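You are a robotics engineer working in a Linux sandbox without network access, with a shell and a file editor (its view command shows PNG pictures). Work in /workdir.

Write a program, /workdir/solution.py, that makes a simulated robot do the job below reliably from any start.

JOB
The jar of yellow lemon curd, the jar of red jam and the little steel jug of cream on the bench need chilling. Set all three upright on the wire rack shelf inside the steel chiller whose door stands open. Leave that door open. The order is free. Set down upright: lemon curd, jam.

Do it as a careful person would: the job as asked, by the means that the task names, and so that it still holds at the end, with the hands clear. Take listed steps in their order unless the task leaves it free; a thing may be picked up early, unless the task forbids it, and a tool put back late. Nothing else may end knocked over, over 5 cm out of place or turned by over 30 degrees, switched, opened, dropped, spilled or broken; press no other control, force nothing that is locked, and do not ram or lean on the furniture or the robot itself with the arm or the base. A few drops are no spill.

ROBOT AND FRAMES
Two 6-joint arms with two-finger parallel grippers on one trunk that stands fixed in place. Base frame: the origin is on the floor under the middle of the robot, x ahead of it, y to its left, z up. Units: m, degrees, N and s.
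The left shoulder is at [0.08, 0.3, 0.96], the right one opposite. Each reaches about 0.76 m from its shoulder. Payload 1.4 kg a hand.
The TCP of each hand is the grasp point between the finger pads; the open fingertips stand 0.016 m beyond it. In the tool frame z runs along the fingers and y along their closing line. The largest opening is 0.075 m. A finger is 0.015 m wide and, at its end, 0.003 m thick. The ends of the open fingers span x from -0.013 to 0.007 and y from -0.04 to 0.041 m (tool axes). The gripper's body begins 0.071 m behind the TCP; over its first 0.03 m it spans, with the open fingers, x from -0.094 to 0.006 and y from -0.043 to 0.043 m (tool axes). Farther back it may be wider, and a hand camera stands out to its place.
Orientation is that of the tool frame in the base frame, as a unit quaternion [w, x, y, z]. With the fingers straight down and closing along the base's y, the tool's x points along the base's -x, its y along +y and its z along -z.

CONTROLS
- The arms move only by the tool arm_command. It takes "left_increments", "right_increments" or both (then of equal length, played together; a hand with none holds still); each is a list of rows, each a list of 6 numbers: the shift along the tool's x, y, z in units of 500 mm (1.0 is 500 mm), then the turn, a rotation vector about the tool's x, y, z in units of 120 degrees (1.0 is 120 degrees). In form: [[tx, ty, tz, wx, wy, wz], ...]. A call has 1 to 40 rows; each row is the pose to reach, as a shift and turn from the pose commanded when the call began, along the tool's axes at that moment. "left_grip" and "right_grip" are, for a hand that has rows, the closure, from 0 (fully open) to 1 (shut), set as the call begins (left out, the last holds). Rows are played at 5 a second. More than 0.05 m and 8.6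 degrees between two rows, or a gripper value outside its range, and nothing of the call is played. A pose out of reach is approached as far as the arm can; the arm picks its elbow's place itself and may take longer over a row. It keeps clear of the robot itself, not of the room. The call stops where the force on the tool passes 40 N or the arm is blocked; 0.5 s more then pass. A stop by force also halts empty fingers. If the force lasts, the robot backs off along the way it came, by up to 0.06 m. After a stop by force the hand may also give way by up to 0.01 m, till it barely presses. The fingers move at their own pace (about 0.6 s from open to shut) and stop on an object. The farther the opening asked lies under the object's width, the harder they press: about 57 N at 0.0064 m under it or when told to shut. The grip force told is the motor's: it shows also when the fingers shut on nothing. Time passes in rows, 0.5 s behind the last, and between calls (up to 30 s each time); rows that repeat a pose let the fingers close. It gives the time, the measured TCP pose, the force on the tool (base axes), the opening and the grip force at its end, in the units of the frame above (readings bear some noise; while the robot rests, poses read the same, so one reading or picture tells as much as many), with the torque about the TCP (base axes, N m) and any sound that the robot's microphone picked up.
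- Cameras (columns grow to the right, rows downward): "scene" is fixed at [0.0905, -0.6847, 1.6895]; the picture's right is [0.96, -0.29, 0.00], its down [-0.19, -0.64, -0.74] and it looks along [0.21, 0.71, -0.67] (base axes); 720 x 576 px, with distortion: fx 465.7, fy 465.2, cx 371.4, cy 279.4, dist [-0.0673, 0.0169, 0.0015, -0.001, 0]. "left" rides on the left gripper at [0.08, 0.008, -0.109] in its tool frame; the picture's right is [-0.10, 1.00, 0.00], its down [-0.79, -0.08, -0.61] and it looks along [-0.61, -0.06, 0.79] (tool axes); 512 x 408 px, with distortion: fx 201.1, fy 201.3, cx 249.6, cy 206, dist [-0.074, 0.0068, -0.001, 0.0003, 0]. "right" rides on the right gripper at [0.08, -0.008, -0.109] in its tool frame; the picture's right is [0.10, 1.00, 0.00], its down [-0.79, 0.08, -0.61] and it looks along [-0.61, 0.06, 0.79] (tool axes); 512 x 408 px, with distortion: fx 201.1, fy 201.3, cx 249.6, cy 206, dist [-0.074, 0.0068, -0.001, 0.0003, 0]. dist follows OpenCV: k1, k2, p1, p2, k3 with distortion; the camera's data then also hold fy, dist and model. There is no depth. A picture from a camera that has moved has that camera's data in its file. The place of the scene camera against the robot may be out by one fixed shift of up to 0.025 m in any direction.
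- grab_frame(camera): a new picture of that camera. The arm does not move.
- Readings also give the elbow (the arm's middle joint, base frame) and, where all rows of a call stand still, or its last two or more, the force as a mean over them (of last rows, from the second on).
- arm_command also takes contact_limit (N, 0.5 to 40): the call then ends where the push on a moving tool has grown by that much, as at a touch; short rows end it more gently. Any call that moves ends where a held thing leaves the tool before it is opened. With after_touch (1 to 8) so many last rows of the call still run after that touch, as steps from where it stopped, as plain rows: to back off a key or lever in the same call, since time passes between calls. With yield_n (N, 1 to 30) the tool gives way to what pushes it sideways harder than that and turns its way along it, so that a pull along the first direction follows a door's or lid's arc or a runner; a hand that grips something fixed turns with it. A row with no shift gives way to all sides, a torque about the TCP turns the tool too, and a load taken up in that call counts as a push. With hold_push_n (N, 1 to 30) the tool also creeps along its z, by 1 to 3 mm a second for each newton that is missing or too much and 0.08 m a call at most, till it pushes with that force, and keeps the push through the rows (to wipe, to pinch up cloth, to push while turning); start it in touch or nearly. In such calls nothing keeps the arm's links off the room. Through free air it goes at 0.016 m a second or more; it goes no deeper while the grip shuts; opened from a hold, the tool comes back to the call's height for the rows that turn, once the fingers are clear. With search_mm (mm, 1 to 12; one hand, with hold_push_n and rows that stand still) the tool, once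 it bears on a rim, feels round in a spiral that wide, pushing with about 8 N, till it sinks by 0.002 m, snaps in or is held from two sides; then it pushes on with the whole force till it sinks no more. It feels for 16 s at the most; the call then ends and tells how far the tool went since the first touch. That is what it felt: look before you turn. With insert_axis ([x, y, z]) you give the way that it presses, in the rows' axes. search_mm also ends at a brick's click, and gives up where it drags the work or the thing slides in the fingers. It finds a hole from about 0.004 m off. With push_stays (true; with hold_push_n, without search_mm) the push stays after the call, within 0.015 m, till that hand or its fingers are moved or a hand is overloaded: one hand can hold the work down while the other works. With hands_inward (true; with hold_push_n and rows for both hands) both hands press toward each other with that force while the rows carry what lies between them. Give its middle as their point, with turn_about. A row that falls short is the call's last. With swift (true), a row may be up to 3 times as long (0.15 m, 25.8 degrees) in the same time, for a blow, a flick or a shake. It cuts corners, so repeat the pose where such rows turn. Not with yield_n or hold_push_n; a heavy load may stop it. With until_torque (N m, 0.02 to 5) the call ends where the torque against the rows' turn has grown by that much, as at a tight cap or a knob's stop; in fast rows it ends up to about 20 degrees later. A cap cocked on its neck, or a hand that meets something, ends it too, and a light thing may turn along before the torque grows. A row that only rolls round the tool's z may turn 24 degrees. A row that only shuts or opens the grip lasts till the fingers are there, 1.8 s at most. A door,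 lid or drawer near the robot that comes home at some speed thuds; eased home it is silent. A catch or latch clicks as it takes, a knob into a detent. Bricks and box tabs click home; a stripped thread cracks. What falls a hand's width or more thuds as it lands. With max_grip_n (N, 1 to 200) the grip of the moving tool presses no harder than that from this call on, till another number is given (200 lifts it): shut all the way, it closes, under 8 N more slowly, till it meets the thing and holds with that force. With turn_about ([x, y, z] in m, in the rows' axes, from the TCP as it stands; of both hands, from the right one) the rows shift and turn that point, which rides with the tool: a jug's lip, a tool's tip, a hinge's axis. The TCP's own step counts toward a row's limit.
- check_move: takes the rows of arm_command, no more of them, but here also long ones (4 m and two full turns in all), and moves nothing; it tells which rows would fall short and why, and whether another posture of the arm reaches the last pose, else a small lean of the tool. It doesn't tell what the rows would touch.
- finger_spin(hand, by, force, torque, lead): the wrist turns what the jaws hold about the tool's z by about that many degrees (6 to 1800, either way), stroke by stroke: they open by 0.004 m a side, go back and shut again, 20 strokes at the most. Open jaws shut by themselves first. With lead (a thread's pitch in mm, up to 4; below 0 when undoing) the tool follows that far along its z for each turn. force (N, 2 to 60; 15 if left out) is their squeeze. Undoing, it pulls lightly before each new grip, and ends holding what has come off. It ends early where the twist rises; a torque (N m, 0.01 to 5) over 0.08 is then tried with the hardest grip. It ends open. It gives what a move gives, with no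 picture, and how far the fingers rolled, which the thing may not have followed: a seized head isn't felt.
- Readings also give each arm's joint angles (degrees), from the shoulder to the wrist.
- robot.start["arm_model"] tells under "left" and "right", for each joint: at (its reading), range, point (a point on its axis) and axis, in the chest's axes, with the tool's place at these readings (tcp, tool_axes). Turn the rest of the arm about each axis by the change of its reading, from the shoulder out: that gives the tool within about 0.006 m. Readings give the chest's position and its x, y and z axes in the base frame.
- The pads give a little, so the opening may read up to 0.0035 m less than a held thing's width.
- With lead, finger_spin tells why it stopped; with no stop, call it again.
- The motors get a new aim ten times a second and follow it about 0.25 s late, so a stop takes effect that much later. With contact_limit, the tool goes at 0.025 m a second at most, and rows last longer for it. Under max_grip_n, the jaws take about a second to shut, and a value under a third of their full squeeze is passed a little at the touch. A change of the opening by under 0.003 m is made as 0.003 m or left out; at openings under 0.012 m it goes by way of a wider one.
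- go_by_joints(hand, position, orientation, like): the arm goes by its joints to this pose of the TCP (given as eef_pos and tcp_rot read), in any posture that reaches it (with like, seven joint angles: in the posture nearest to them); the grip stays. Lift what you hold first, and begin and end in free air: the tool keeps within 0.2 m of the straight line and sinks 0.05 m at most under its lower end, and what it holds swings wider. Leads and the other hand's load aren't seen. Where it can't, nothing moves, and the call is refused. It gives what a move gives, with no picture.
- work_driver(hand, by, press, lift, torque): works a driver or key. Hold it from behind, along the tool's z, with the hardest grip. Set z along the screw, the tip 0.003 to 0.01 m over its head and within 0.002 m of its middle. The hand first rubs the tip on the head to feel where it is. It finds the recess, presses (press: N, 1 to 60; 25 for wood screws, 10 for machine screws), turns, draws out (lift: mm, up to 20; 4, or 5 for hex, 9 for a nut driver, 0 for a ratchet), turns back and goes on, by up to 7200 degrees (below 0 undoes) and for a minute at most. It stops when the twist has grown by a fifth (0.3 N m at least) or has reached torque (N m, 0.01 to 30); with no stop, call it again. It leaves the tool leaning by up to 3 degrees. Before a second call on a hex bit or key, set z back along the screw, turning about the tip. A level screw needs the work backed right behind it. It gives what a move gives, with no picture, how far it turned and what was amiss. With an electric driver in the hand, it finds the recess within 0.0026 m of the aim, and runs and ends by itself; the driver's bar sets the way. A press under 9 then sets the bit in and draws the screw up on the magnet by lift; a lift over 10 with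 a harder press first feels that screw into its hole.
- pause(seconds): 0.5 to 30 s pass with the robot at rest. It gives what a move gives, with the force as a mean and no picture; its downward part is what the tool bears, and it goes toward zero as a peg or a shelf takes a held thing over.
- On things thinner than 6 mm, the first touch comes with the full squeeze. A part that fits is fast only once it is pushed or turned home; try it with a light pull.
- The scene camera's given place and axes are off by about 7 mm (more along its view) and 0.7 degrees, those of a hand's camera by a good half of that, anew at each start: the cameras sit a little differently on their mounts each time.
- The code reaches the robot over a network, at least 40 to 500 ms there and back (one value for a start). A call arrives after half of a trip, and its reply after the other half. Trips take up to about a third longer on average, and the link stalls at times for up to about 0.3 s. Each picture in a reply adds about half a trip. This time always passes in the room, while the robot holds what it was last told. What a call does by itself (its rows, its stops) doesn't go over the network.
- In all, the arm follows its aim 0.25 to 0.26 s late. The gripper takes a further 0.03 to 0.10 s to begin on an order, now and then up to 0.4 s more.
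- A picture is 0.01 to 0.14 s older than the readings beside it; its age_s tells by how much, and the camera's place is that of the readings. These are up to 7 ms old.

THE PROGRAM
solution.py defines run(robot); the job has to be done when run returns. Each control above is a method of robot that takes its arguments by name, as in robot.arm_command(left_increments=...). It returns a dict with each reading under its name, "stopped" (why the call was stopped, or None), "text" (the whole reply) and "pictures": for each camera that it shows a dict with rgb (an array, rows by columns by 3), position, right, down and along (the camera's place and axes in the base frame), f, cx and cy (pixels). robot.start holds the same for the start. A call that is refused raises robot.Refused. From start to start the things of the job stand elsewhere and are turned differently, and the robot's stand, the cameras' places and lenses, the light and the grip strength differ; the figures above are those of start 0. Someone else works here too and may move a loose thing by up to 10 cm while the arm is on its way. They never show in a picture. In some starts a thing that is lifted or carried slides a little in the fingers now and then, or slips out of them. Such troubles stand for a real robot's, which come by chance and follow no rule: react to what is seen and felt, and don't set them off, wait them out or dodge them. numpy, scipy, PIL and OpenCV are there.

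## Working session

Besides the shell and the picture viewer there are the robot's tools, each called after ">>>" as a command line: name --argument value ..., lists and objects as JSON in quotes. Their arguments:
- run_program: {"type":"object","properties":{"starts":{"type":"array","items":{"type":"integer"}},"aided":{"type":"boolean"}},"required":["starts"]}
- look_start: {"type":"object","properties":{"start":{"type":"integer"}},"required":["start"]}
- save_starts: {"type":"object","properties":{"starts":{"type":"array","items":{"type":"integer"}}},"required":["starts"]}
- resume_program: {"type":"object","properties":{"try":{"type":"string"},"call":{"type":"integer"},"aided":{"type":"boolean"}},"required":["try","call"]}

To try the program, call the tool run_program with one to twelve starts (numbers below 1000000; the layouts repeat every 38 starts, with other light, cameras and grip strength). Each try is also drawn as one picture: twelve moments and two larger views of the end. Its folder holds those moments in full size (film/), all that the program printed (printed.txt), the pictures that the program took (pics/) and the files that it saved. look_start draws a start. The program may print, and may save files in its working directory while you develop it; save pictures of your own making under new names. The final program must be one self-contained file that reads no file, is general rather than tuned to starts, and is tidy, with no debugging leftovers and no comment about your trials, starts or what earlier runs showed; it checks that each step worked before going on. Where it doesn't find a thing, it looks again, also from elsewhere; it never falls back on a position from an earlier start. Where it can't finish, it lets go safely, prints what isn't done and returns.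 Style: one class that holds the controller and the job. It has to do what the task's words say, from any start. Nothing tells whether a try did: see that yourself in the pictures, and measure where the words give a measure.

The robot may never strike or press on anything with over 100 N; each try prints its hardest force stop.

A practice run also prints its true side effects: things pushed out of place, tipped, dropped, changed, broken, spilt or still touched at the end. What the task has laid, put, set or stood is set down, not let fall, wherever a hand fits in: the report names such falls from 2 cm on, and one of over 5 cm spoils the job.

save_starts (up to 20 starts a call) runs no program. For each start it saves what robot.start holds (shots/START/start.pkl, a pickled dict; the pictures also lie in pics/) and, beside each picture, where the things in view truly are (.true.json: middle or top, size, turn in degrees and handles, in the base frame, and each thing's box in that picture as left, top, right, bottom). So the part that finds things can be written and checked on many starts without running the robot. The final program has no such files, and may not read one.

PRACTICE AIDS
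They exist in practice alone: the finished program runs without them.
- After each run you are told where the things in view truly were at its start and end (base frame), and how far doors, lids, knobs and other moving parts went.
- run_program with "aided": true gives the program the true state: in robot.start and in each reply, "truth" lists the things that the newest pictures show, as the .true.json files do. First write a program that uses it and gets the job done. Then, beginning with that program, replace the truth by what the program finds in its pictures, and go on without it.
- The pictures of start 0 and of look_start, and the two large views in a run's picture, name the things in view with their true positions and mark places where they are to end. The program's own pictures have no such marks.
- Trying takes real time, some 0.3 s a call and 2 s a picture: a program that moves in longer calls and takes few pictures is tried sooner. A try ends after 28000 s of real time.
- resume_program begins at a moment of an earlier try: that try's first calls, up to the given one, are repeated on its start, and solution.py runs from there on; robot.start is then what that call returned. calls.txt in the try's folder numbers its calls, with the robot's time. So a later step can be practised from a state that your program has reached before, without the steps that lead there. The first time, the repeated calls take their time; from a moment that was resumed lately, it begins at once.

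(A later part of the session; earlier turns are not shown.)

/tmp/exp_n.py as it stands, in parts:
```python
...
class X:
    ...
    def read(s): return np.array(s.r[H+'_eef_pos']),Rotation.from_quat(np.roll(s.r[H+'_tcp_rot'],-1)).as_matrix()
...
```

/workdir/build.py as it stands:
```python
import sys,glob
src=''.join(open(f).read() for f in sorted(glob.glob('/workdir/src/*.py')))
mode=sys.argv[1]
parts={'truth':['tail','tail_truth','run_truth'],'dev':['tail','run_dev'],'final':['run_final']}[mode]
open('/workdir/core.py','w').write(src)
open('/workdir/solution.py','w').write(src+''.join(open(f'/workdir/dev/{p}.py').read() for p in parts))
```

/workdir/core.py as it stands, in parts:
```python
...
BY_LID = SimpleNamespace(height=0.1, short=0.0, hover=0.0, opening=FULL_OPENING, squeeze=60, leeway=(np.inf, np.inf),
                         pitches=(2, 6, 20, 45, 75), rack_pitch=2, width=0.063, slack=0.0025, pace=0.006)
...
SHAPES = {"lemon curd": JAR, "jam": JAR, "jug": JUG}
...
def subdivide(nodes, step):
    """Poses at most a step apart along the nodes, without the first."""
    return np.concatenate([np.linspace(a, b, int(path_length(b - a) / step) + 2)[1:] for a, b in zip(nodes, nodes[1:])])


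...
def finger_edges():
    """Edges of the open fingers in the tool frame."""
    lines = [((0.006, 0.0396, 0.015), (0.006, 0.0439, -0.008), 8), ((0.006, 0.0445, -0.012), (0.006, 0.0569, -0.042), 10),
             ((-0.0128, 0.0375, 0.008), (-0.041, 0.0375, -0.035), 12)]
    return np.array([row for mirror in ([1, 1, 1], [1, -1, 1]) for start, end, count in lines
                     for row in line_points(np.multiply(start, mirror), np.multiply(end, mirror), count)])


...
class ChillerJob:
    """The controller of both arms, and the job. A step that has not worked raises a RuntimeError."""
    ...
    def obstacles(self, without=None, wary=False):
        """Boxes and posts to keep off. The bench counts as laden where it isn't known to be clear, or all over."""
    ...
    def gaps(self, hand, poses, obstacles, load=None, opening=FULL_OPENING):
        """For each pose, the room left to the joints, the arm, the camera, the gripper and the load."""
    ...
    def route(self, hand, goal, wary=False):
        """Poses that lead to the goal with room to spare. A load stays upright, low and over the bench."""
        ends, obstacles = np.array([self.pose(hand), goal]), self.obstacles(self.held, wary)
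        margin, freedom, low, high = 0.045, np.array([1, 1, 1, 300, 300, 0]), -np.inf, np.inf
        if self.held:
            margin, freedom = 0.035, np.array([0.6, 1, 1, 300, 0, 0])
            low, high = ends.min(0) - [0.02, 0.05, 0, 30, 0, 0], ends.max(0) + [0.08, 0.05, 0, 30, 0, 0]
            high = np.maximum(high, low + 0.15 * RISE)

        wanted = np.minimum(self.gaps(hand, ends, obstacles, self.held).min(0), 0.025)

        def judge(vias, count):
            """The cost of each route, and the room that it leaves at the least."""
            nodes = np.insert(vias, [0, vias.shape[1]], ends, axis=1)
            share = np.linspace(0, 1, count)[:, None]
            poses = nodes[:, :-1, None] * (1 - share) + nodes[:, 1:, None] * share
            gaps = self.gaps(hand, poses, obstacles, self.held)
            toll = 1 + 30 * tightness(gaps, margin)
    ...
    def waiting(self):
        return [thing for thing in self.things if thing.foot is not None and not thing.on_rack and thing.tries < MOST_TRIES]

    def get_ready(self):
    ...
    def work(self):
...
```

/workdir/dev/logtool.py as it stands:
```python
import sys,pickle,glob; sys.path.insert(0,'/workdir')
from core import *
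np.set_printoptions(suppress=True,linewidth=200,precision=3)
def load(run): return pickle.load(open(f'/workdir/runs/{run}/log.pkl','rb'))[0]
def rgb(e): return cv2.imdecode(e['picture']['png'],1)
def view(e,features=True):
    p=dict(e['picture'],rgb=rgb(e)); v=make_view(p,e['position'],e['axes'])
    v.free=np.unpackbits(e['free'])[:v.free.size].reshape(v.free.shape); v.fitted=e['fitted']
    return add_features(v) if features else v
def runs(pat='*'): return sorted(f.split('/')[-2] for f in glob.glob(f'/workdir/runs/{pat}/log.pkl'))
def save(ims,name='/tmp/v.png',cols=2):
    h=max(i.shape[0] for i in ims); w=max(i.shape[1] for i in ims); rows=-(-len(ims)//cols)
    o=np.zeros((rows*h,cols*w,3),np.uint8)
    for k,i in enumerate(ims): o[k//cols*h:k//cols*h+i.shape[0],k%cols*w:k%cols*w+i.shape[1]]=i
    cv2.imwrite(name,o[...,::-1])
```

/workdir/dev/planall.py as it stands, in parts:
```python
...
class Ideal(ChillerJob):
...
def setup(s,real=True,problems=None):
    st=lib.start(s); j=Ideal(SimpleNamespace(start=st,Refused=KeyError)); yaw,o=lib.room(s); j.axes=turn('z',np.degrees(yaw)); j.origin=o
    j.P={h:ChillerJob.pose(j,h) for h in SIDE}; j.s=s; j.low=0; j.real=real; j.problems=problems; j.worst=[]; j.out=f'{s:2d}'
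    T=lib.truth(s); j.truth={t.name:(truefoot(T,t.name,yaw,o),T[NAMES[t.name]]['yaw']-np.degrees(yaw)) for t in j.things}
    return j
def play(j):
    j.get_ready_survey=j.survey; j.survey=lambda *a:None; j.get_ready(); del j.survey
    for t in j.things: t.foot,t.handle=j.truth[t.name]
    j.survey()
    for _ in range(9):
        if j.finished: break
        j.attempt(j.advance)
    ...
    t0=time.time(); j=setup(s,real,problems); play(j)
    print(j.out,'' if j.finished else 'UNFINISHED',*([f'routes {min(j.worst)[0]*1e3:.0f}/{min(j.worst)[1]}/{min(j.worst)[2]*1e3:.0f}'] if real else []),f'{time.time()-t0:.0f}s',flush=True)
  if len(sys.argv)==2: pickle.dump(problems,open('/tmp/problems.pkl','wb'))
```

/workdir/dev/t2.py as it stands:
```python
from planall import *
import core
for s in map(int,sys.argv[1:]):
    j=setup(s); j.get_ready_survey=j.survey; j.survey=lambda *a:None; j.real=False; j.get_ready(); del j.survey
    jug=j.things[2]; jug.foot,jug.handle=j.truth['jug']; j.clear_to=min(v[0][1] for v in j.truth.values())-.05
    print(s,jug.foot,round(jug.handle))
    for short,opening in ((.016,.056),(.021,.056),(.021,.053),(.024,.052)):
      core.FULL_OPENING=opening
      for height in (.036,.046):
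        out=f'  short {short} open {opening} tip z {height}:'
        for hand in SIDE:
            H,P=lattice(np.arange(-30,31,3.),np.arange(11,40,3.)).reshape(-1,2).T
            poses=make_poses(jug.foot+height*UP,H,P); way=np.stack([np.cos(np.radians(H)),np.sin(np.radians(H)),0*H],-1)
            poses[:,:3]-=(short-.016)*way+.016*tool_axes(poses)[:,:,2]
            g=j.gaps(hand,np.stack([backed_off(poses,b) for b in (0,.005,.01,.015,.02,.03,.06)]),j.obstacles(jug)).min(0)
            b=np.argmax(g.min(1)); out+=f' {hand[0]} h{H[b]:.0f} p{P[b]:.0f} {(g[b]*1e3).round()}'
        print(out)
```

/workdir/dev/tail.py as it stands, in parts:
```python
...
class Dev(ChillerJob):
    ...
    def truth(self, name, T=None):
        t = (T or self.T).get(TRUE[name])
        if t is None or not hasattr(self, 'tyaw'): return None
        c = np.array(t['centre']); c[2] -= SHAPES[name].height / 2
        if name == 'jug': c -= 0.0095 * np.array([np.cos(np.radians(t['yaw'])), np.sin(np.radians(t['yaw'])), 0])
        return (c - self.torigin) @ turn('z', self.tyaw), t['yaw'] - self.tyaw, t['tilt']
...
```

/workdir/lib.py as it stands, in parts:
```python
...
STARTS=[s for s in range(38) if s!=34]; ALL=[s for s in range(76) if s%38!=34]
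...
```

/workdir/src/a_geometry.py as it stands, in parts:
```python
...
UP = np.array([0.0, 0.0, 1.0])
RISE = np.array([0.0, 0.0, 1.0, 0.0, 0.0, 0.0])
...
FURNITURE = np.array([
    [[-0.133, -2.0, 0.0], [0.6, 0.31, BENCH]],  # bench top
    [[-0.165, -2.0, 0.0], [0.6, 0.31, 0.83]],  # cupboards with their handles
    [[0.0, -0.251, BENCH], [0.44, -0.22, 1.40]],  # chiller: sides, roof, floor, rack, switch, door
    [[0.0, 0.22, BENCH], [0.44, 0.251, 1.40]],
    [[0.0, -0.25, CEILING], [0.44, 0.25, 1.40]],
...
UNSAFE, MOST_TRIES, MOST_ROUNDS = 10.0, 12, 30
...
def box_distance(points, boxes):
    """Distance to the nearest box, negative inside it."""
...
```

```bash
cd /workdir && cat > /tmp/rt.py <<'E'
import sys,time; sys.path.insert(0,'/workdir'); sys.path.insert(0,'/workdir/dev')
from logtool import *
import core,inspect,textwrap
L,calls=pickle.load(open('/workdir/runs/055_start203/log.pkl','rb'))
e=[e for e in L if 290<e['time']<310][-1]
class J(ChillerJob):
    def __init__(s): pass
    def pose(s,h): return s.P[h]
src=textwrap.dedent(inspect.getsource(ChillerJob.route))
for name,old,new in [('base','',''),('h45','0, 30, 0, 0]','0, 45, 0, 0]'),('h60','0, 30, 0, 0]','0, 60, 0, 0]')]:
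  d={}; exec(src.replace(old,new),vars(core),d); J.route=d['route']
  for seed in range(4):
    j=J(); j.axes,j.origin=e['room']; j.bias=e['bias']; j.hold=BY_LID; j.rng=np.random.default_rng(seed); j.busy='left'; j.clear_to=-.34
    j.P=dict(e['poses']); j.P['left']=np.array([-.065,-.245,1.025,-18,6,0])
    j.things=[SimpleNamespace(name=n,shape=SHAPES[n],foot=b[0]) for n,b in e['belief'].items()]; j.held=j.things[0]
    t0=time.time()
    try:
        r=j.route('left',np.array([-.063,.118,1.176,3,2,0])); g=j.gaps('left',subdivide([j.P['left'],*r],.005),j.obstacles(j.held),j.held).min(0)
        print(name,(g*1e3).round(),np.array(r)[:3,:4].round(2).tolist(),round(time.time()-t0,1))
    except RuntimeError as x: print(name,x)
E
python /tmp/rt.py; grep -n "PLAN\|route" runs/055_start203/log.txt | awk -F'[: ]' '$2>580 && $2<720' | cut -c1-250
```

```text
base there is no free way for the left arm
base there is no free way for the left arm
base there is no free way for the left arm
base there is no free way for the left arm
h45 [68. 17. 27. 31. 21.] [[-0.07, -0.23, 1.03, -63.0], [-0.06, -0.11, 1.03, -63.0], [-0.08, -0.03, 1.04, -60.28]] 4.3
h45 [71. 15. 28. 31. 21.] [[-0.08, -0.25, 1.03, -55.18], [-0.06, -0.2, 1.03, -63.0], [-0.07, -0.04, 1.03, -63.0]] 4.1
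h45 [60. 16. 25. 35. 19.] [[-0.08, -0.25, 1.04, -63.0], [-0.06, -0.18, 1.02, -62.94], [-0.08, -0.02, 1.04, -63.0]] 4.2
h45 [71. 17. 25. 35. 19.] [[-0.08, -0.26, 1.04, -63.0], [-0.06, -0.14, 1.03, -62.92], [-0.07, -0.04, 1.03, -63.0]] 4.1
h60 [44. 26. 33. 34. 25.] [[-0.08, -0.24, 1.04, -78.0], [-0.05, -0.1, 1.08, -78.0], [-0.08, 0.02, 1.02, -41.45]] 0.7
h60 [34. 27. 32. 35. 25.] [[-0.08, -0.26, 1.04, -45.2], [-0.07, -0.21, 1.03, -78.0], [-0.07, -0.06, 1.04, -78.0]] 0.7
h60 [43. 26. 33. 35. 25.] [[-0.08, -0.26, 1.03, -77.78], [-0.07, -0.07, 1.03, -78.0], [-0.08, 0.03, 1.04, -30.92]] 0.7
h60 [41. 27. 31. 35. 25.] [[-0.08, -0.27, 1.04, -77.49], [-0.07, -0.13, 1.03, -78.0], [-0.08, -0.06, 1.04, -76.38]] 0.7
203:592 PLAN lemon curd l 0.03 (-63 -246) h-24 p2 -> rack (125) h3
204:592 route shift left (98 50 97 56) [[-0.13, -0.28, 1.09, -19.82, 12.01, 0.06], [-0.12, -0.26, 1.09, -18.5, 16.31, 0.04], [-0.13, -0.23, 1.1, -19.88, 36.77, 0.02], [-0.15, -0.21, 1.06, -24.0, 45.0, 0.0]]
210:602 PLAN lemon curd l 0.04 (-63 -247) h-24 p2 -> rack (125) h3
211:602 route approach left (69 23 24 29) [[-0.05, -0.21, 1.15, -12.98, 19.9, -0.2], [-0.14, -0.27, 1.07, -13.26, -2.76, -0.14], [-0.12, -0.25, 1.07, -8.87, 1.31, -0.07], [-0.14, -0.21, 1.01, -24.0, 2.0, 0.0]]
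220:642 route put left (59 7 22 34 16) [[-0.08, -0.26, 1.04, -40.6, 1.79, 0.02], [-0.06, -0.18, 1.03, -53.89, 1.86, 0.01], [-0.07, -0.03, 1.03, -53.89, 1.93, 0.01], [-0.06, 0.12, 1.18, 3.0, 2.0, 0.0]]
229:697 PLAN jam l 1.80 DRAW(67 -281) h6 p2 
230:697 route shift left (38 22 70 21) [[-0.03, 0.02, 1.12, -31.69, 43.83, -0.42], [-0.07, -0.32, 1.13, -45.76, 30.41, -0.28], [-0.15, -0.17, 1.08, 4.8, 46.31, -0.14], [-0.06, -0.26, 1.06, -9.0, 35.0, 0.0]]
```

```bash
cd /workdir && python - <<'E'
from dev.sub import *
sub(D,'''            low, high = ends.min(0) - [0.02, 0.05, 0, 30, 0, 0], ends.max(0) + [0.08, 0.05, 0, 30, 0, 0]
            high = np.maximum(high, low + 0.15 * RISE)

        wanted''','''            low, high = ends.min(0) - [0.02, 0.05, 0, 0, 0, 0], ends.max(0) + [0.08, 0.05, 0, 0, 0, 0]
            low[3], high[3], high[2] = -80, 80, max(high[2], low[2] + 0.15)
        wanted''')
E
python build.py dev; cat > dev/fuzz.py <<'E'
import sys; sys.path.insert(0,'/workdir'); sys.path.insert(0,'/workdir/dev')
from planall import *
import io,contextlib
for seed in range(int(sys.argv[1]),int(sys.argv[2])):
    rng=np.random.default_rng(seed); s=lib.STARTS[seed%len(lib.STARTS)]; t0=time.time(); j=setup(s,True,None)
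    name=list(SHAPES)[rng.integers(3)]; f,h=j.truth[name]; r=SHAPES[name].radius
    for _ in range(200):
        a=rng.uniform(0,6.283); g=f+rng.uniform(.03,.1)*np.array([np.cos(a),np.sin(a),0])
        if g[0]>-.13+r and -.62<g[1]<.15 and box_distance(g+.045*UP,FURNITURE[2:])>r+.004 and all(np.linalg.norm((g-o[0])[:2])>r+.045 for n,o in j.truth.items() if n!=name): j.truth[name]=(g,h+rng.uniform(-40,40)); break
    b=io.StringIO()
    with contextlib.redirect_stdout(b): play(j)
    w=min(j.worst); print(seed,name[:3],j.truth[name][0][:2].round(3),j.out,'' if j.finished else 'UNFINISHED',b.getvalue().replace('\n',' '),f'routes {w[0]*1e3:.0f}/{w[1]}/{w[2]*1e3:.0f} {time.time()-t0:.0f}s',flush=True)
E
(OMP_NUM_THREADS=1 timeout 560 python dev/fuzz.py 0 37 > /tmp/f1.txt 2>&1 & OMP_NUM_THREADS=1 timeout 560 python dev/fuzz.py 37 74 > /tmp/f2.txt 2>&1; wait); cat /tmp/f1.txt /tmp/f2.txt | awk '{print}' | grep -c routes; cat /tmp/f1.txt /tmp/f2.txt | grep "UNFIN\|Trouble\|Error" | cut -c1-400;  cat /tmp/f1.txt /tmp/f2.txt | grep -o "routes.*" | tr '\n' ' ' | sed 's/routes//g'
```

```text
74
 -6/4/-6 19s  12/4/12 8s  13/4/13 8s  15/4/15 8s  11/4/11 14s  15/4/15 9s  7/2/7 26s  12/4/12 14s  12/4/12 8s  14/4/14 8s  7/4/7 15s  12/4/12 9s  14/4/14 9s  12/3/12 25s  13/4/13 16s  11/4/11 14s  13/4/13 12s  4/4/4 12s  3/4/3 11s  14/4/14 10s  13/4/13 14s  10/0/10 19s  15/4/15 11s  13/4/13 9s  14/4/14 22s  4/4/4 12s  4/4/4 18s  7/2/7 25s  14/1/14 10s  14/4/14 11s  12/4/12 11s  14/4/14 9s  12/4/12 10s  12/4/12 8s  14/4/14 23s  11/4/11 11s  14/4/14 20s  13/4/13 13s  11/4/11 8s  14/4/14 8s  15/4/15 8s  15/4/15 9s  10/4/10 13s  7/2/7 22s  12/4/12 7s  12/4/12 8s  14/4/14 9s  14/4/14 8s  12/4/12 8s  14/4/14 9s  12/3/12 27s  15/4/15 15s  13/4/13 21s  11/4/11 12s  7/2/7 11s  10/4/10 14s  11/4/11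 11s  12/4/12 11s  10/0/10 23s  14/4/14 11s  13/4/13 13s  14/4/14 9s  9/4/9 10s  14/4/14 12s  7/2/7 26s  12/4/12 12s  13/4/13 14s  14/4/14 11s  13/4/13 9s  13/4/13 13s  15/4/15 16s  14/4/14 32s  13/4/13 16s  -3/4/-3 9s 
```

```bash
cd /workdir && python build.py final && wc -l solution.py && awk 'length>120 {print FILENAME":"FNR": "length}' src/*.py; python -m pyflakes solution.py 2>&1 | head; python -m pycodestyle --max-line-length=120 solution.py 2>&1 | head; grep -n "#" solution.py | cut -c1-170
```

```text
1217 solution.py
src/b_vision.py:50: 122
src/d_job.py:592: 124
python3.13: No module named pyflakes
python3.13: No module named pycodestyle
18:# The robot.
30:# The furniture, as boxes from corner to corner.
33:    [[-0.133, -2.0, 0.0], [0.6, 0.31, BENCH]],  # bench top
34:    [[-0.165, -2.0, 0.0], [0.6, 0.31, 0.83]],  # cupboards with their handles
35:    [[0.0, -0.251, BENCH], [0.44, -0.22, 1.40]],  # chiller: sides, roof, floor, rack, switch, door
42:    [[-2.0, 0.30, 0.0], [0.6, 0.6, 2.0]],  # wall
43:    [[0.008, -0.84, BENCH], [0.5, -0.331, 1.40]],  # dough prover and its handle
48:# The ways to hold a thing. A jar is wider than the fingers open, so it is held by its lid. The jug is
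49:# held round its body. Where the open hand has no room, the shut fingers press on the far side of the
50:# thing's top and draw it out. "short" is how far the grasp point stays off the thing's axis, "leeway"
51:# how far a handle may point from straight ahead and from straight back, and "press" how far the
52:# command lies under the top. Only a nearly level hand fits into the chiller.
63:# The things. "walls" and "rims" give the outline that a camera sees.
208:# Fitting a camera to the known edges of the furniture.
232:    fronts = [(0.0, -0.25, 0.25, 0.921, 1.40, 1), (0.0, -0.22, 0.22, 0.95, 1.291, 1),  # chiller and its opening
233:              (-0.002, -0.034, 0.034, 1.3325, 1.3575, 3), (0.028, -0.614, -0.546, 1.3325, 1.3575, 3),  # displays
234:              (0.03, -0.83, -0.33, 1.293, 1.40, 1),  # prover: panel, door and window
240:    for x, y in ((0.0, -0.25), (0.0, 0.25), (0.03, -0.33)):  # tops of the cabinets
242:    for z in (0.922, 1.288):  # open door
245:    line((0.014, -0.215, 1.0565), (0.014, 0.215, 1.0565), 1, BRIGHT)  # front wire of the rack
246:    for radius, count in ((0.0745, 24), (0.0495, 16), (0.0245, 8)):  # fan guard
405:# Finding the chiller and the things.
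516:    if shape is JUG:  # bright steel shows upright streaks, and nothing across them
589:    # Where the hands are.
613:    # Room to move.
646:        other = OTHER[hand]  # if it is at work, it will be parked before this arm moves
699:    # Moving.
785:    # Looking.
813:        if match < 0.5:  # the play in the wrist may have gone over to its other side
862:        elif not thing.on_rack:  # a place on the rack stays taken
938:    # Planning.
1032:    # The job.
1058:        above, pressed = hold.hover * RISE, hold.press * np.array([0, 0, -1, 0, 150, 0])  # the wrist gives way, too
1072:        if hold is BY_LID and self.opening(hand) > hold.width + 0.002:  # on the shoulder, under the lid
```

```bash
cd /workdir && python - <<'E'
from dev.sub import *
sub(B,'''    lines = [((0.006, 0.0396, 0.015), (0.006, 0.0439, -0.008), 8), ((0.006, 0.0445, -0.012), (0.006, 0.0569, -0.042), 10),
''','''    lines = [((0.006, 0.0396, 0.015), (0.006, 0.0439, -0.008), 8),
             ((0.006, 0.0445, -0.012), (0.006, 0.0569, -0.042), 10),
''')
sub(D,'''        return [thing for thing in self.things if thing.foot is not None and not thing.on_rack and thing.tries < MOST_TRIES]
''','''        on_bench = [thing for thing in self.things if thing.foot is not None and not thing.on_rack]
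        return [thing for thing in on_bench if thing.tries < MOST_TRIES]
''')
E
cat > dev/faults.py <<'E'
import sys; sys.path.insert(0,'/workdir'); sys.path.insert(0,'/workdir/dev')
from planall import *
import io,contextlib,traceback
class Faulty(Ideal):
    def boom(self,p):
        if self.live and self.frng.random()<p: raise RuntimeError('injected')
    def follow(self,h,n,*a):
        self.boom(self.p); super().follow(h,n,*a)
        if self.held and self.frng.random()<self.p/2: self.held=None; raise RuntimeError('slip')
    def send(self,h,p,l): self.boom(self.p/3); super().send(h,p,l)
    def step_clear(self,h): pass
    def survey(self,*a):
        if not self.live:
            for t in self.things: t.foot,t.handle=self.truth[t.name]
            self.live=True
        super().survey()
        for t in self.things:
            if t.foot is None and self.frng.random()<.5: t.foot=self.truth[t.name][0]
            if self.frng.random()<.04:
                t.seen=False
                if not t.on_rack: t.foot=None
            t.seen=t.seen and t.foot is not None
Ideal.survey=lambda self,*a:([setattr(t,'seen',True) for t in self.things],setattr(self,'clear_to',min([t.foot[1]-.05 for t in self.things if not t.on_rack and t.foot is not None]+[self.clear_to or 0])))
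for seed in range(int(sys.argv[1]),int(sys.argv[2])):
    s=lib.STARTS[(seed*7)%len(lib.STARTS)]; j=setup(s,False,None); j.__class__=Faulty; j.live=False; j.frng=np.random.default_rng(seed); j.p=[.02,.08,.3][seed%3]
    b=io.StringIO(); t0=time.time()
    try:
        with contextlib.redirect_stdout(b): j.work()
    except Exception: print(traceback.format_exc()[-700:])
    print(seed,s,j.p,j.finished,b.getvalue().count('Trouble'),b.getvalue().count('Not done'),bool(j.held),f'{time.time()-t0:.0f}s',flush=True)
E
python build.py final; (OMP_NUM_THREADS=1 timeout 400 python dev/faults.py 0 30 > /tmp/f1.txt 2>&1 & OMP_NUM_THREADS=1 timeout 400 python dev/faults.py 30 60 > /tmp/f2.txt 2>&1; wait); cat /tmp/f1.txt /tmp/f2.txt | grep -v "^[0-9]" | head -40;  cat /tmp/f1.txt /tmp/f2.txt | grep "^[0-9]" | tr '\n' '|'
```

```text
0 0 0.02 True 1 0 False 1s|1 7 0.08 True 6 0 False 2s|2 14 0.3 False 9 3 False 2s|3 21 0.02 True 2 0 False 10s|4 28 0.08 True 0 0 False 1s|5 36 0.3 False 8 3 False 1s|6 5 0.02 True 1 0 False 4s|7 12 0.08 True 4 0 False 1s|8 19 0.3 False 12 3 False 2s|9 26 0.02 True 2 0 False 1s|10 33 0.08 True 4 0 False 6s|11 3 0.3 False 7 3 False 1s|12 10 0.02 True 1 0 False 1s|13 17 0.08 True 7 0 False 3s|14 24 0.3 False 5 3 False 0s|15 31 0.02 True 0 0 False 1s|16 1 0.08 False 13 2 False 2s|17 8 0.3 False 6 3 False 1s|18 15 0.02 True 3 0 False 1s|19 22 0.08 True 11 0 False 4s|20 29 0.3 False 10 3 False 1s|21 37 0.02 True 6 0 False 25s|22 6 0.08 True 8 0 False 28s|23 13 0.3 False 32 3 False 8s|24 20 0.02 True 0 0 False 1s|25 27 0.08 True 9 0 False 7s|26 35 0.3 False 6 3 False 1s|27 4 0.02 True 2 1 False 1s|28 11 0.08 True 6 1 False 2s|29 18 0.3 False 13 3 False 2s|30 25 0.02 True 0 0 False 5s|31 32 0.08 False 8 2 False 1s|32 2 0.3 False 7 3 True 1s|33 9 0.02 True 0 0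 False 1s|34 16 0.08 False 4 3 False 1s|35 23 0.3 False 5 3 False 0s|36 30 0.02 True 1 0 False 1s|37 0 0.08 True 3 0 False 2s|38 7 0.3 False 10 3 False 2s|39 14 0.02 True 1 0 False 11s|40 21 0.08 True 5 0 False 6s|41 28 0.3 False 7 3 False 0s|42 36 0.02 True 0 1 False 1s|43 5 0.08 True 7 0 False 8s|44 12 0.3 False 12 3 True 2s|45 19 0.02 True 0 0 False 1s|46 26 0.08 True 5 0 False 2s|47 33 0.3 False 9 3 False 2s|48 3 0.02 True 0 0 False 1s|49 10 0.08 True 10 0 False 2s|50 17 0.3 False 31 3 False 7s|51 24 0.02 True 1 0 False 1s|52 31 0.08 True 3 1 False 1s|53 1 0.3 False 7 3 False 1s|54 8 0.02 True 1 0 False 1s|55 15 0.08 True 8 0 False 2s|56 22 0.3 False 10 1 False 2s|57 29 0.02 True 0 0 False 1s|58 37 0.08 False 4 3 False 1s|59 6 0.3 False 35 3 False 12s|
```

```bash
cd /workdir && wc -l solution.py && python -c "import ast;ast.parse(open('solution.py').read());print('ok')" && md5sum solution.py && cp solution.py /tmp/solution_before.py && python build.py final && md5sum solution.py && sed -n 1,200p solution.py
```

```text
1219 solution.py
ok
836b7a97ffc0ef028630219547c32bb2  solution.py
836b7a97ffc0ef028630219547c32bb2  solution.py
"""Sets the lemon curd, the jam and the jug of cream upright on the rack of the open chiller.

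Places are kept in the room frame: its origin lies on the floor under the middle of the
chiller's front, x runs into the chiller, y to the left and z up. A pose of a hand is
[x, y, z, heading, pitch, roll]; with all angles zero the fingers point level along x.
"""
from itertools import permutations
from types import SimpleNamespace

import cv2
import numpy as np
from scipy.ndimage import map_coordinates, maximum_filter, maximum_filter1d
from scipy.spatial.transform import Rotation

UP = np.array([0.0, 0.0, 1.0])
RISE = np.array([0.0, 0.0, 1.0, 0.0, 0.0, 0.0])

# The robot.
SIDE = {"left": 1, "right": -1}
OTHER = {"left": "right", "right": "left"}
LEVEL_TOOL = np.array([[0.0, 0, 1], [0, 1, 0], [-1, 0, 0]])
JOINT_LOW = np.array([-145.0, -88, 14, -88, -88, -118])
JOINT_HIGH = np.array([145.0, 118, 175, 88, 88, 118])
UPPER_ARM, FOREARM = 0.264, 0.2522
FULL_OPENING = 0.075
PLATE = np.array([[[-0.12, -0.43, 0.0], [0.14, 0.43, 0.9]]])
MAST = np.array([[-0.055, 0.0, 0.04, 1.7]])
SHOULDERS = np.array([[0.06, 0.3, 0.067, 1.0], [0.06, -0.3, 0.067, 1.0]])

# The furniture, as boxes from corner to corner.
BENCH, BENCH_EDGE, MID_BENCH, RACK, CEILING = 0.90, -0.13, -0.08, 1.06, 1.29
FURNITURE = np.array([
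    [[-0.133, -2.0, 0.0], [0.6, 0.31, BENCH]],  # bench top
    [[-0.165, -2.0, 0.0], [0.6, 0.31, 0.83]],  # cupboards with their handles
    [[0.0, -0.251, BENCH], [0.44, -0.22, 1.40]],  # chiller: sides, roof, floor, rack, switch, door
    [[0.0, 0.22, BENCH], [0.44, 0.251, 1.40]],
    [[0.0, -0.25, CEILING], [0.44, 0.25, 1.40]],
    [[0.0, -0.25, BENCH], [0.44, 0.25, 0.95]],
    [[0.012, -0.22, 1.052], [0.44, 0.22, RACK]],
    [[-0.02, -0.19, 1.32], [0.0, -0.15, 1.37]],
    [[-0.537, 0.208, 0.92], [-0.033, 0.31, CEILING]],
    [[-2.0, 0.30, 0.0], [0.6, 0.6, 2.0]],  # wall
    [[0.008, -0.84, BENCH], [0.5, -0.331, 1.40]],  # dough prover and its handle
    [[-0.045, -0.81, 1.03], [0.01, -0.75, 1.28]],
])
SLOT_DEPTH, SLOT_SIDES = 0.072, np.array([0.125, 0.0, -0.125])

# The ways to hold a thing. A jar is wider than the fingers open, so it is held by its lid. The jug is
# held round its body. Where the open hand has no room, the shut fingers press on the far side of the
# thing's top and draw it out. "short" is how far the grasp point stays off the thing's axis, "leeway"
# how far a handle may point from straight ahead and from straight back, and "press" how far the
# command lies under the top. Only a nearly level hand fits into the chiller.
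BY_LID = SimpleNamespace(height=0.1, short=0.0, hover=0.0, opening=FULL_OPENING, squeeze=60, leeway=(np.inf, np.inf),
                         pitches=(2, 6, 20, 45, 75), rack_pitch=2, width=0.063, slack=0.0025, pace=0.006)
BY_BODY = SimpleNamespace(height=0.038, short=0.003, hover=0.0, opening=FULL_OPENING, squeeze=10, leeway=(72, 52),
                          pitches=(11, 17, 28, 35, 45, 60, 85), rack_pitch=14, width=0.048, slack=0.005, pace=0.015)
ON_LID = SimpleNamespace(height=0.1226, short=0.002, hover=0.014, opening=0.0, squeeze=15, leeway=(np.inf, np.inf),
                         pitches=(2,), press=0.04)
ON_RIM = SimpleNamespace(height=0.0687, short=-0.016, hover=0.014, opening=0.0, squeeze=15, leeway=(np.inf, np.inf),
                         pitches=(19, 21, 23), press=0.022)
STROKE = 0.04

# The things. "walls" and "rims" give the outline that a camera sees.
JAR = SimpleNamespace(
    radius=0.038, height=0.115, hold=BY_LID, draw=ON_LID, steady_from=0.09, doubt=(0.01, 0.008, 0.006),
    walls=[(0.0325, 0.101, 0.0325, 0.114, 5), (0.0378, 0.01, 0.0378, 0.076, 6)],
    rims=[(0.0325, 0.115, True, 14), (0.0325, 0.099, False, 14), (0.036, 0.001, False, 6)])
JUG = SimpleNamespace(
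    radius=0.027, height=0.06, hold=BY_BODY, draw=ON_RIM, steady_from=0.0, doubt=(0.005, 0.004, 0.003),
    walls=[(0.0265, 0.004, 0.0229, 0.058, 10)],
    rims=[(0.0225, 0.06, True, 12), (0.0265, 0.0, False, 14)])
HANDLE = np.array([(0.027, 0.052), (0.039, 0.0515), (0.0435, 0.043), (0.042, 0.027), (0.036, 0.02), (0.029, 0.0178)])
SHAPES = {"lemon curd": JAR, "jam": JAR, "jug": JUG}
HEADINGS = np.arange(-90.0, 91.0, 6.0)
UNSAFE, MOST_TRIES, MOST_ROUNDS = 10.0, 12, 30


def turn(axes, degrees):
    return Rotation.from_euler(axes, degrees, degrees=True).as_matrix()


def lattice(*spans):
    return np.stack(np.meshgrid(*spans, indexing="ij"), -1)


def ahead(frame, lead):
    """The place and axes that lie off a frame by the lead, a shift and a turn in the frame's own axes."""
    return frame[0] + frame[1] @ lead[0], frame[1] @ lead[1]


def tool_axes(poses):
    return turn("ZXY", poses[..., [3, 5, 4]]) @ LEVEL_TOOL


def make_poses(places, heading, pitch):
    """Poses without roll; the arguments are broadcast against each other."""
    return np.stack(np.broadcast_arrays(*np.moveaxis(places, -1, 0), heading, pitch, 0.0), -1)


def backed_off(poses, distance):
    """The poses from which the fingers slide straight onto a thing, or off it."""
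    heading, slope = np.radians(poses[..., 3]), np.radians(np.clip(1.3 * (poses[..., 4] - 20), 0, 90))
    way = np.stack([np.cos(slope) * np.cos(heading), np.cos(slope) * np.sin(heading), -np.sin(slope)], -1)
    return poses - distance * np.concatenate([way, 0 * way], -1)


def grip_poses(hold, feet, heading, pitch):
    """The poses in which a hand holds a thing that stands at these feet."""
    return backed_off(make_poses(feet + hold.height * UP, heading, pitch), hold.short)


def foot_under(hold, poses):
    return backed_off(poses, -hold.short)[..., :3] - hold.height * UP


def path_length(steps):
    return np.maximum(np.linalg.norm(steps[..., :3], axis=-1), np.linalg.norm(steps[..., 3:], axis=-1) / 200)


def subdivide(nodes, step):
    """Poses at most a step apart along the nodes, without the first."""
    return np.concatenate([np.linspace(a, b, int(path_length(b - a) / step) + 2)[1:] for a, b in zip(nodes, nodes[1:])])


def hand_balls(hand, opening):
    """Balls [x, y, z, radius] in the tool frame that cover the camera on its stalk, and the gripper."""
    side, half = 0.008 * SIDE[hand], opening / 2
    camera = [(x, side, -0.12, 0.01) for x in (0.015, 0.04, 0.062)] + [(0.089, side, -0.121, 0.02)]
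    gripper = [(-0.0435, 0, z, 0.032) for z in (-0.105, -0.14, -0.175)]
    gripper += [(x, y, -0.079, 0.014) for x in (-0.008, -0.044, -0.08) for y in (-0.029, 0, 0.029)]
    for sign in (-1, 1):
        finger = [(-0.002, -0.002, 0.01, 0.006), (-0.003, -0.002, 0.002, 0.007), (-0.004, -0.001, -0.006, 0.008),
                  (-0.008, 0.003, -0.028, 0.012), (-0.034, 0.005, -0.036, 0.011)]
        gripper += [(x, sign * (half + y), z, radius) for x, y, z, radius in finger]
        gripper += [(x, sign * (half + 0.012), -0.057, 0.014) for x in (-0.008, -0.032, -0.056, -0.08)]
    return np.array(camera + gripper)


def load_balls(shape):
    """Balls that cover a held thing, about its foot."""
    ring = [(np.cos(angle), np.sin(angle)) for angle in np.arange(8) * np.pi / 4]
    return np.array([(0.025 * x, 0.025 * y, 0.015, 0.015) for x, y in ring] + [(0, 0, shape.height - 0.03, 0.04)])


def arm_posture(hand, position, axes):
    """For tool poses in the base frame: how far the arm is from its limits, and balls that cover it."""
    fingers = axes[:, :, 2]
    wrist = position - 0.1666 * fingers - 0.0435 * axes[:, :, 0]
    foot = np.array([0.06, 0.3 * SIDE[hand], 0.96])
    swing = np.arctan2(wrist[:, 1] - foot[1], wrist[:, 0] - foot[0])
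    out = np.stack([np.cos(swing), np.sin(swing), 0 * swing], 1)

    def along(angle):
        return np.sin(angle)[:, None] * out + np.cos(angle)[:, None] * UP

    slope = np.arctan2((fingers * out).sum(1), fingers[:, 2]) % (2 * np.pi)
    wag = np.arcsin(np.clip((fingers * np.cross(UP, out)).sum(1), -1, 1))
    wag_axis = along(slope + np.pi / 2)
    roll = np.arctan2((np.cross(wag_axis, axes[:, :, 0]) * fingers).sum(1), (wag_axis * axes[:, :, 0]).sum(1))
    shoulder, bend = foot + 0.02 * out, wrist - 0.0739 * along(slope)
    reach, rise = ((bend - shoulder) * out).sum(1), bend[:, 2] - shoulder[:, 2]
    span = np.hypot(reach, rise)
    fold = np.arccos(np.clip((span ** 2 - UPPER_ARM ** 2 - FOREARM ** 2) / (2 * UPPER_ARM * FOREARM), -1, 1))
    lift = np.arctan2(reach, rise) - np.arctan2(FOREARM * np.sin(fold), UPPER_ARM + FOREARM * np.cos(fold))
    fold = fold + np.radians(13.76)
    joints = np.degrees(np.stack([swing, lift, fold, slope - lift - fold, wag, roll], 1))
    slack = 0.003 * np.minimum(joints - JOINT_LOW, JOINT_HIGH - joints).min(1)
    slack = np.minimum(slack, 1.5 * (UPPER_ARM + FOREARM - span))
    elbow = shoulder + UPPER_ARM * along(lift)
    knuckle = bend - 0.245 * along(lift + fold)
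    centres = [shoulder + t * (elbow - shoulder) for t in (0.3, 0.55, 0.8, 1)]
    centres += [knuckle + t * (bend - knuckle) for t in (0, 0.25, 0.5, 0.75, 1)]
    centres += [wrist - 0.05 * wag_axis, wrist - 0.072 * wag_axis, (wrist + bend) / 2 - 0.04 * wag_axis]
    radii = np.array([0.042, 0.042, 0.047, 0.06, 0.06, 0.042, 0.042, 0.044, 0.046, 0.034, 0.034, 0.03])
    return slack, np.stack(centres, 1), radii


def box_distance(points, boxes):
    """Distance to the nearest box, negative inside it."""
    nearest = np.full(points.shape[:-1], np.inf, np.float32)
    x, y, z = np.moveaxis(points, -1, 0).astype(np.float32)
    for low, high in np.asarray(boxes, np.float32):
        gaps = np.array([np.maximum(a - along, along - b) for along, a, b in zip((x, y, z), low, high)])
        nearest = np.minimum(nearest, np.sqrt((np.maximum(gaps, 0) ** 2).sum(0)) + np.minimum(gaps.max(0), 0))
    return nearest


def post_distance(points, posts):
    """Distance to the nearest upright cylinder [x, y, radius, top], negative inside it."""
    nearest = np.full(points.shape[:-1], np.inf)
    for x, y, radius, top in posts:
        beside, above = np.hypot(points[..., 0] - x, points[..., 1] - y) - radius, points[..., 2] - top
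        outside = np.hypot(np.maximum(beside, 0), np.maximum(above, 0))
        nearest = np.minimum(nearest, outside + np.minimum(np.maximum(beside, above), 0))
    return nearest


def tightness(gaps, margin):
    return (np.maximum(1 - gaps / margin, 0) ** 2).sum(-1)
```

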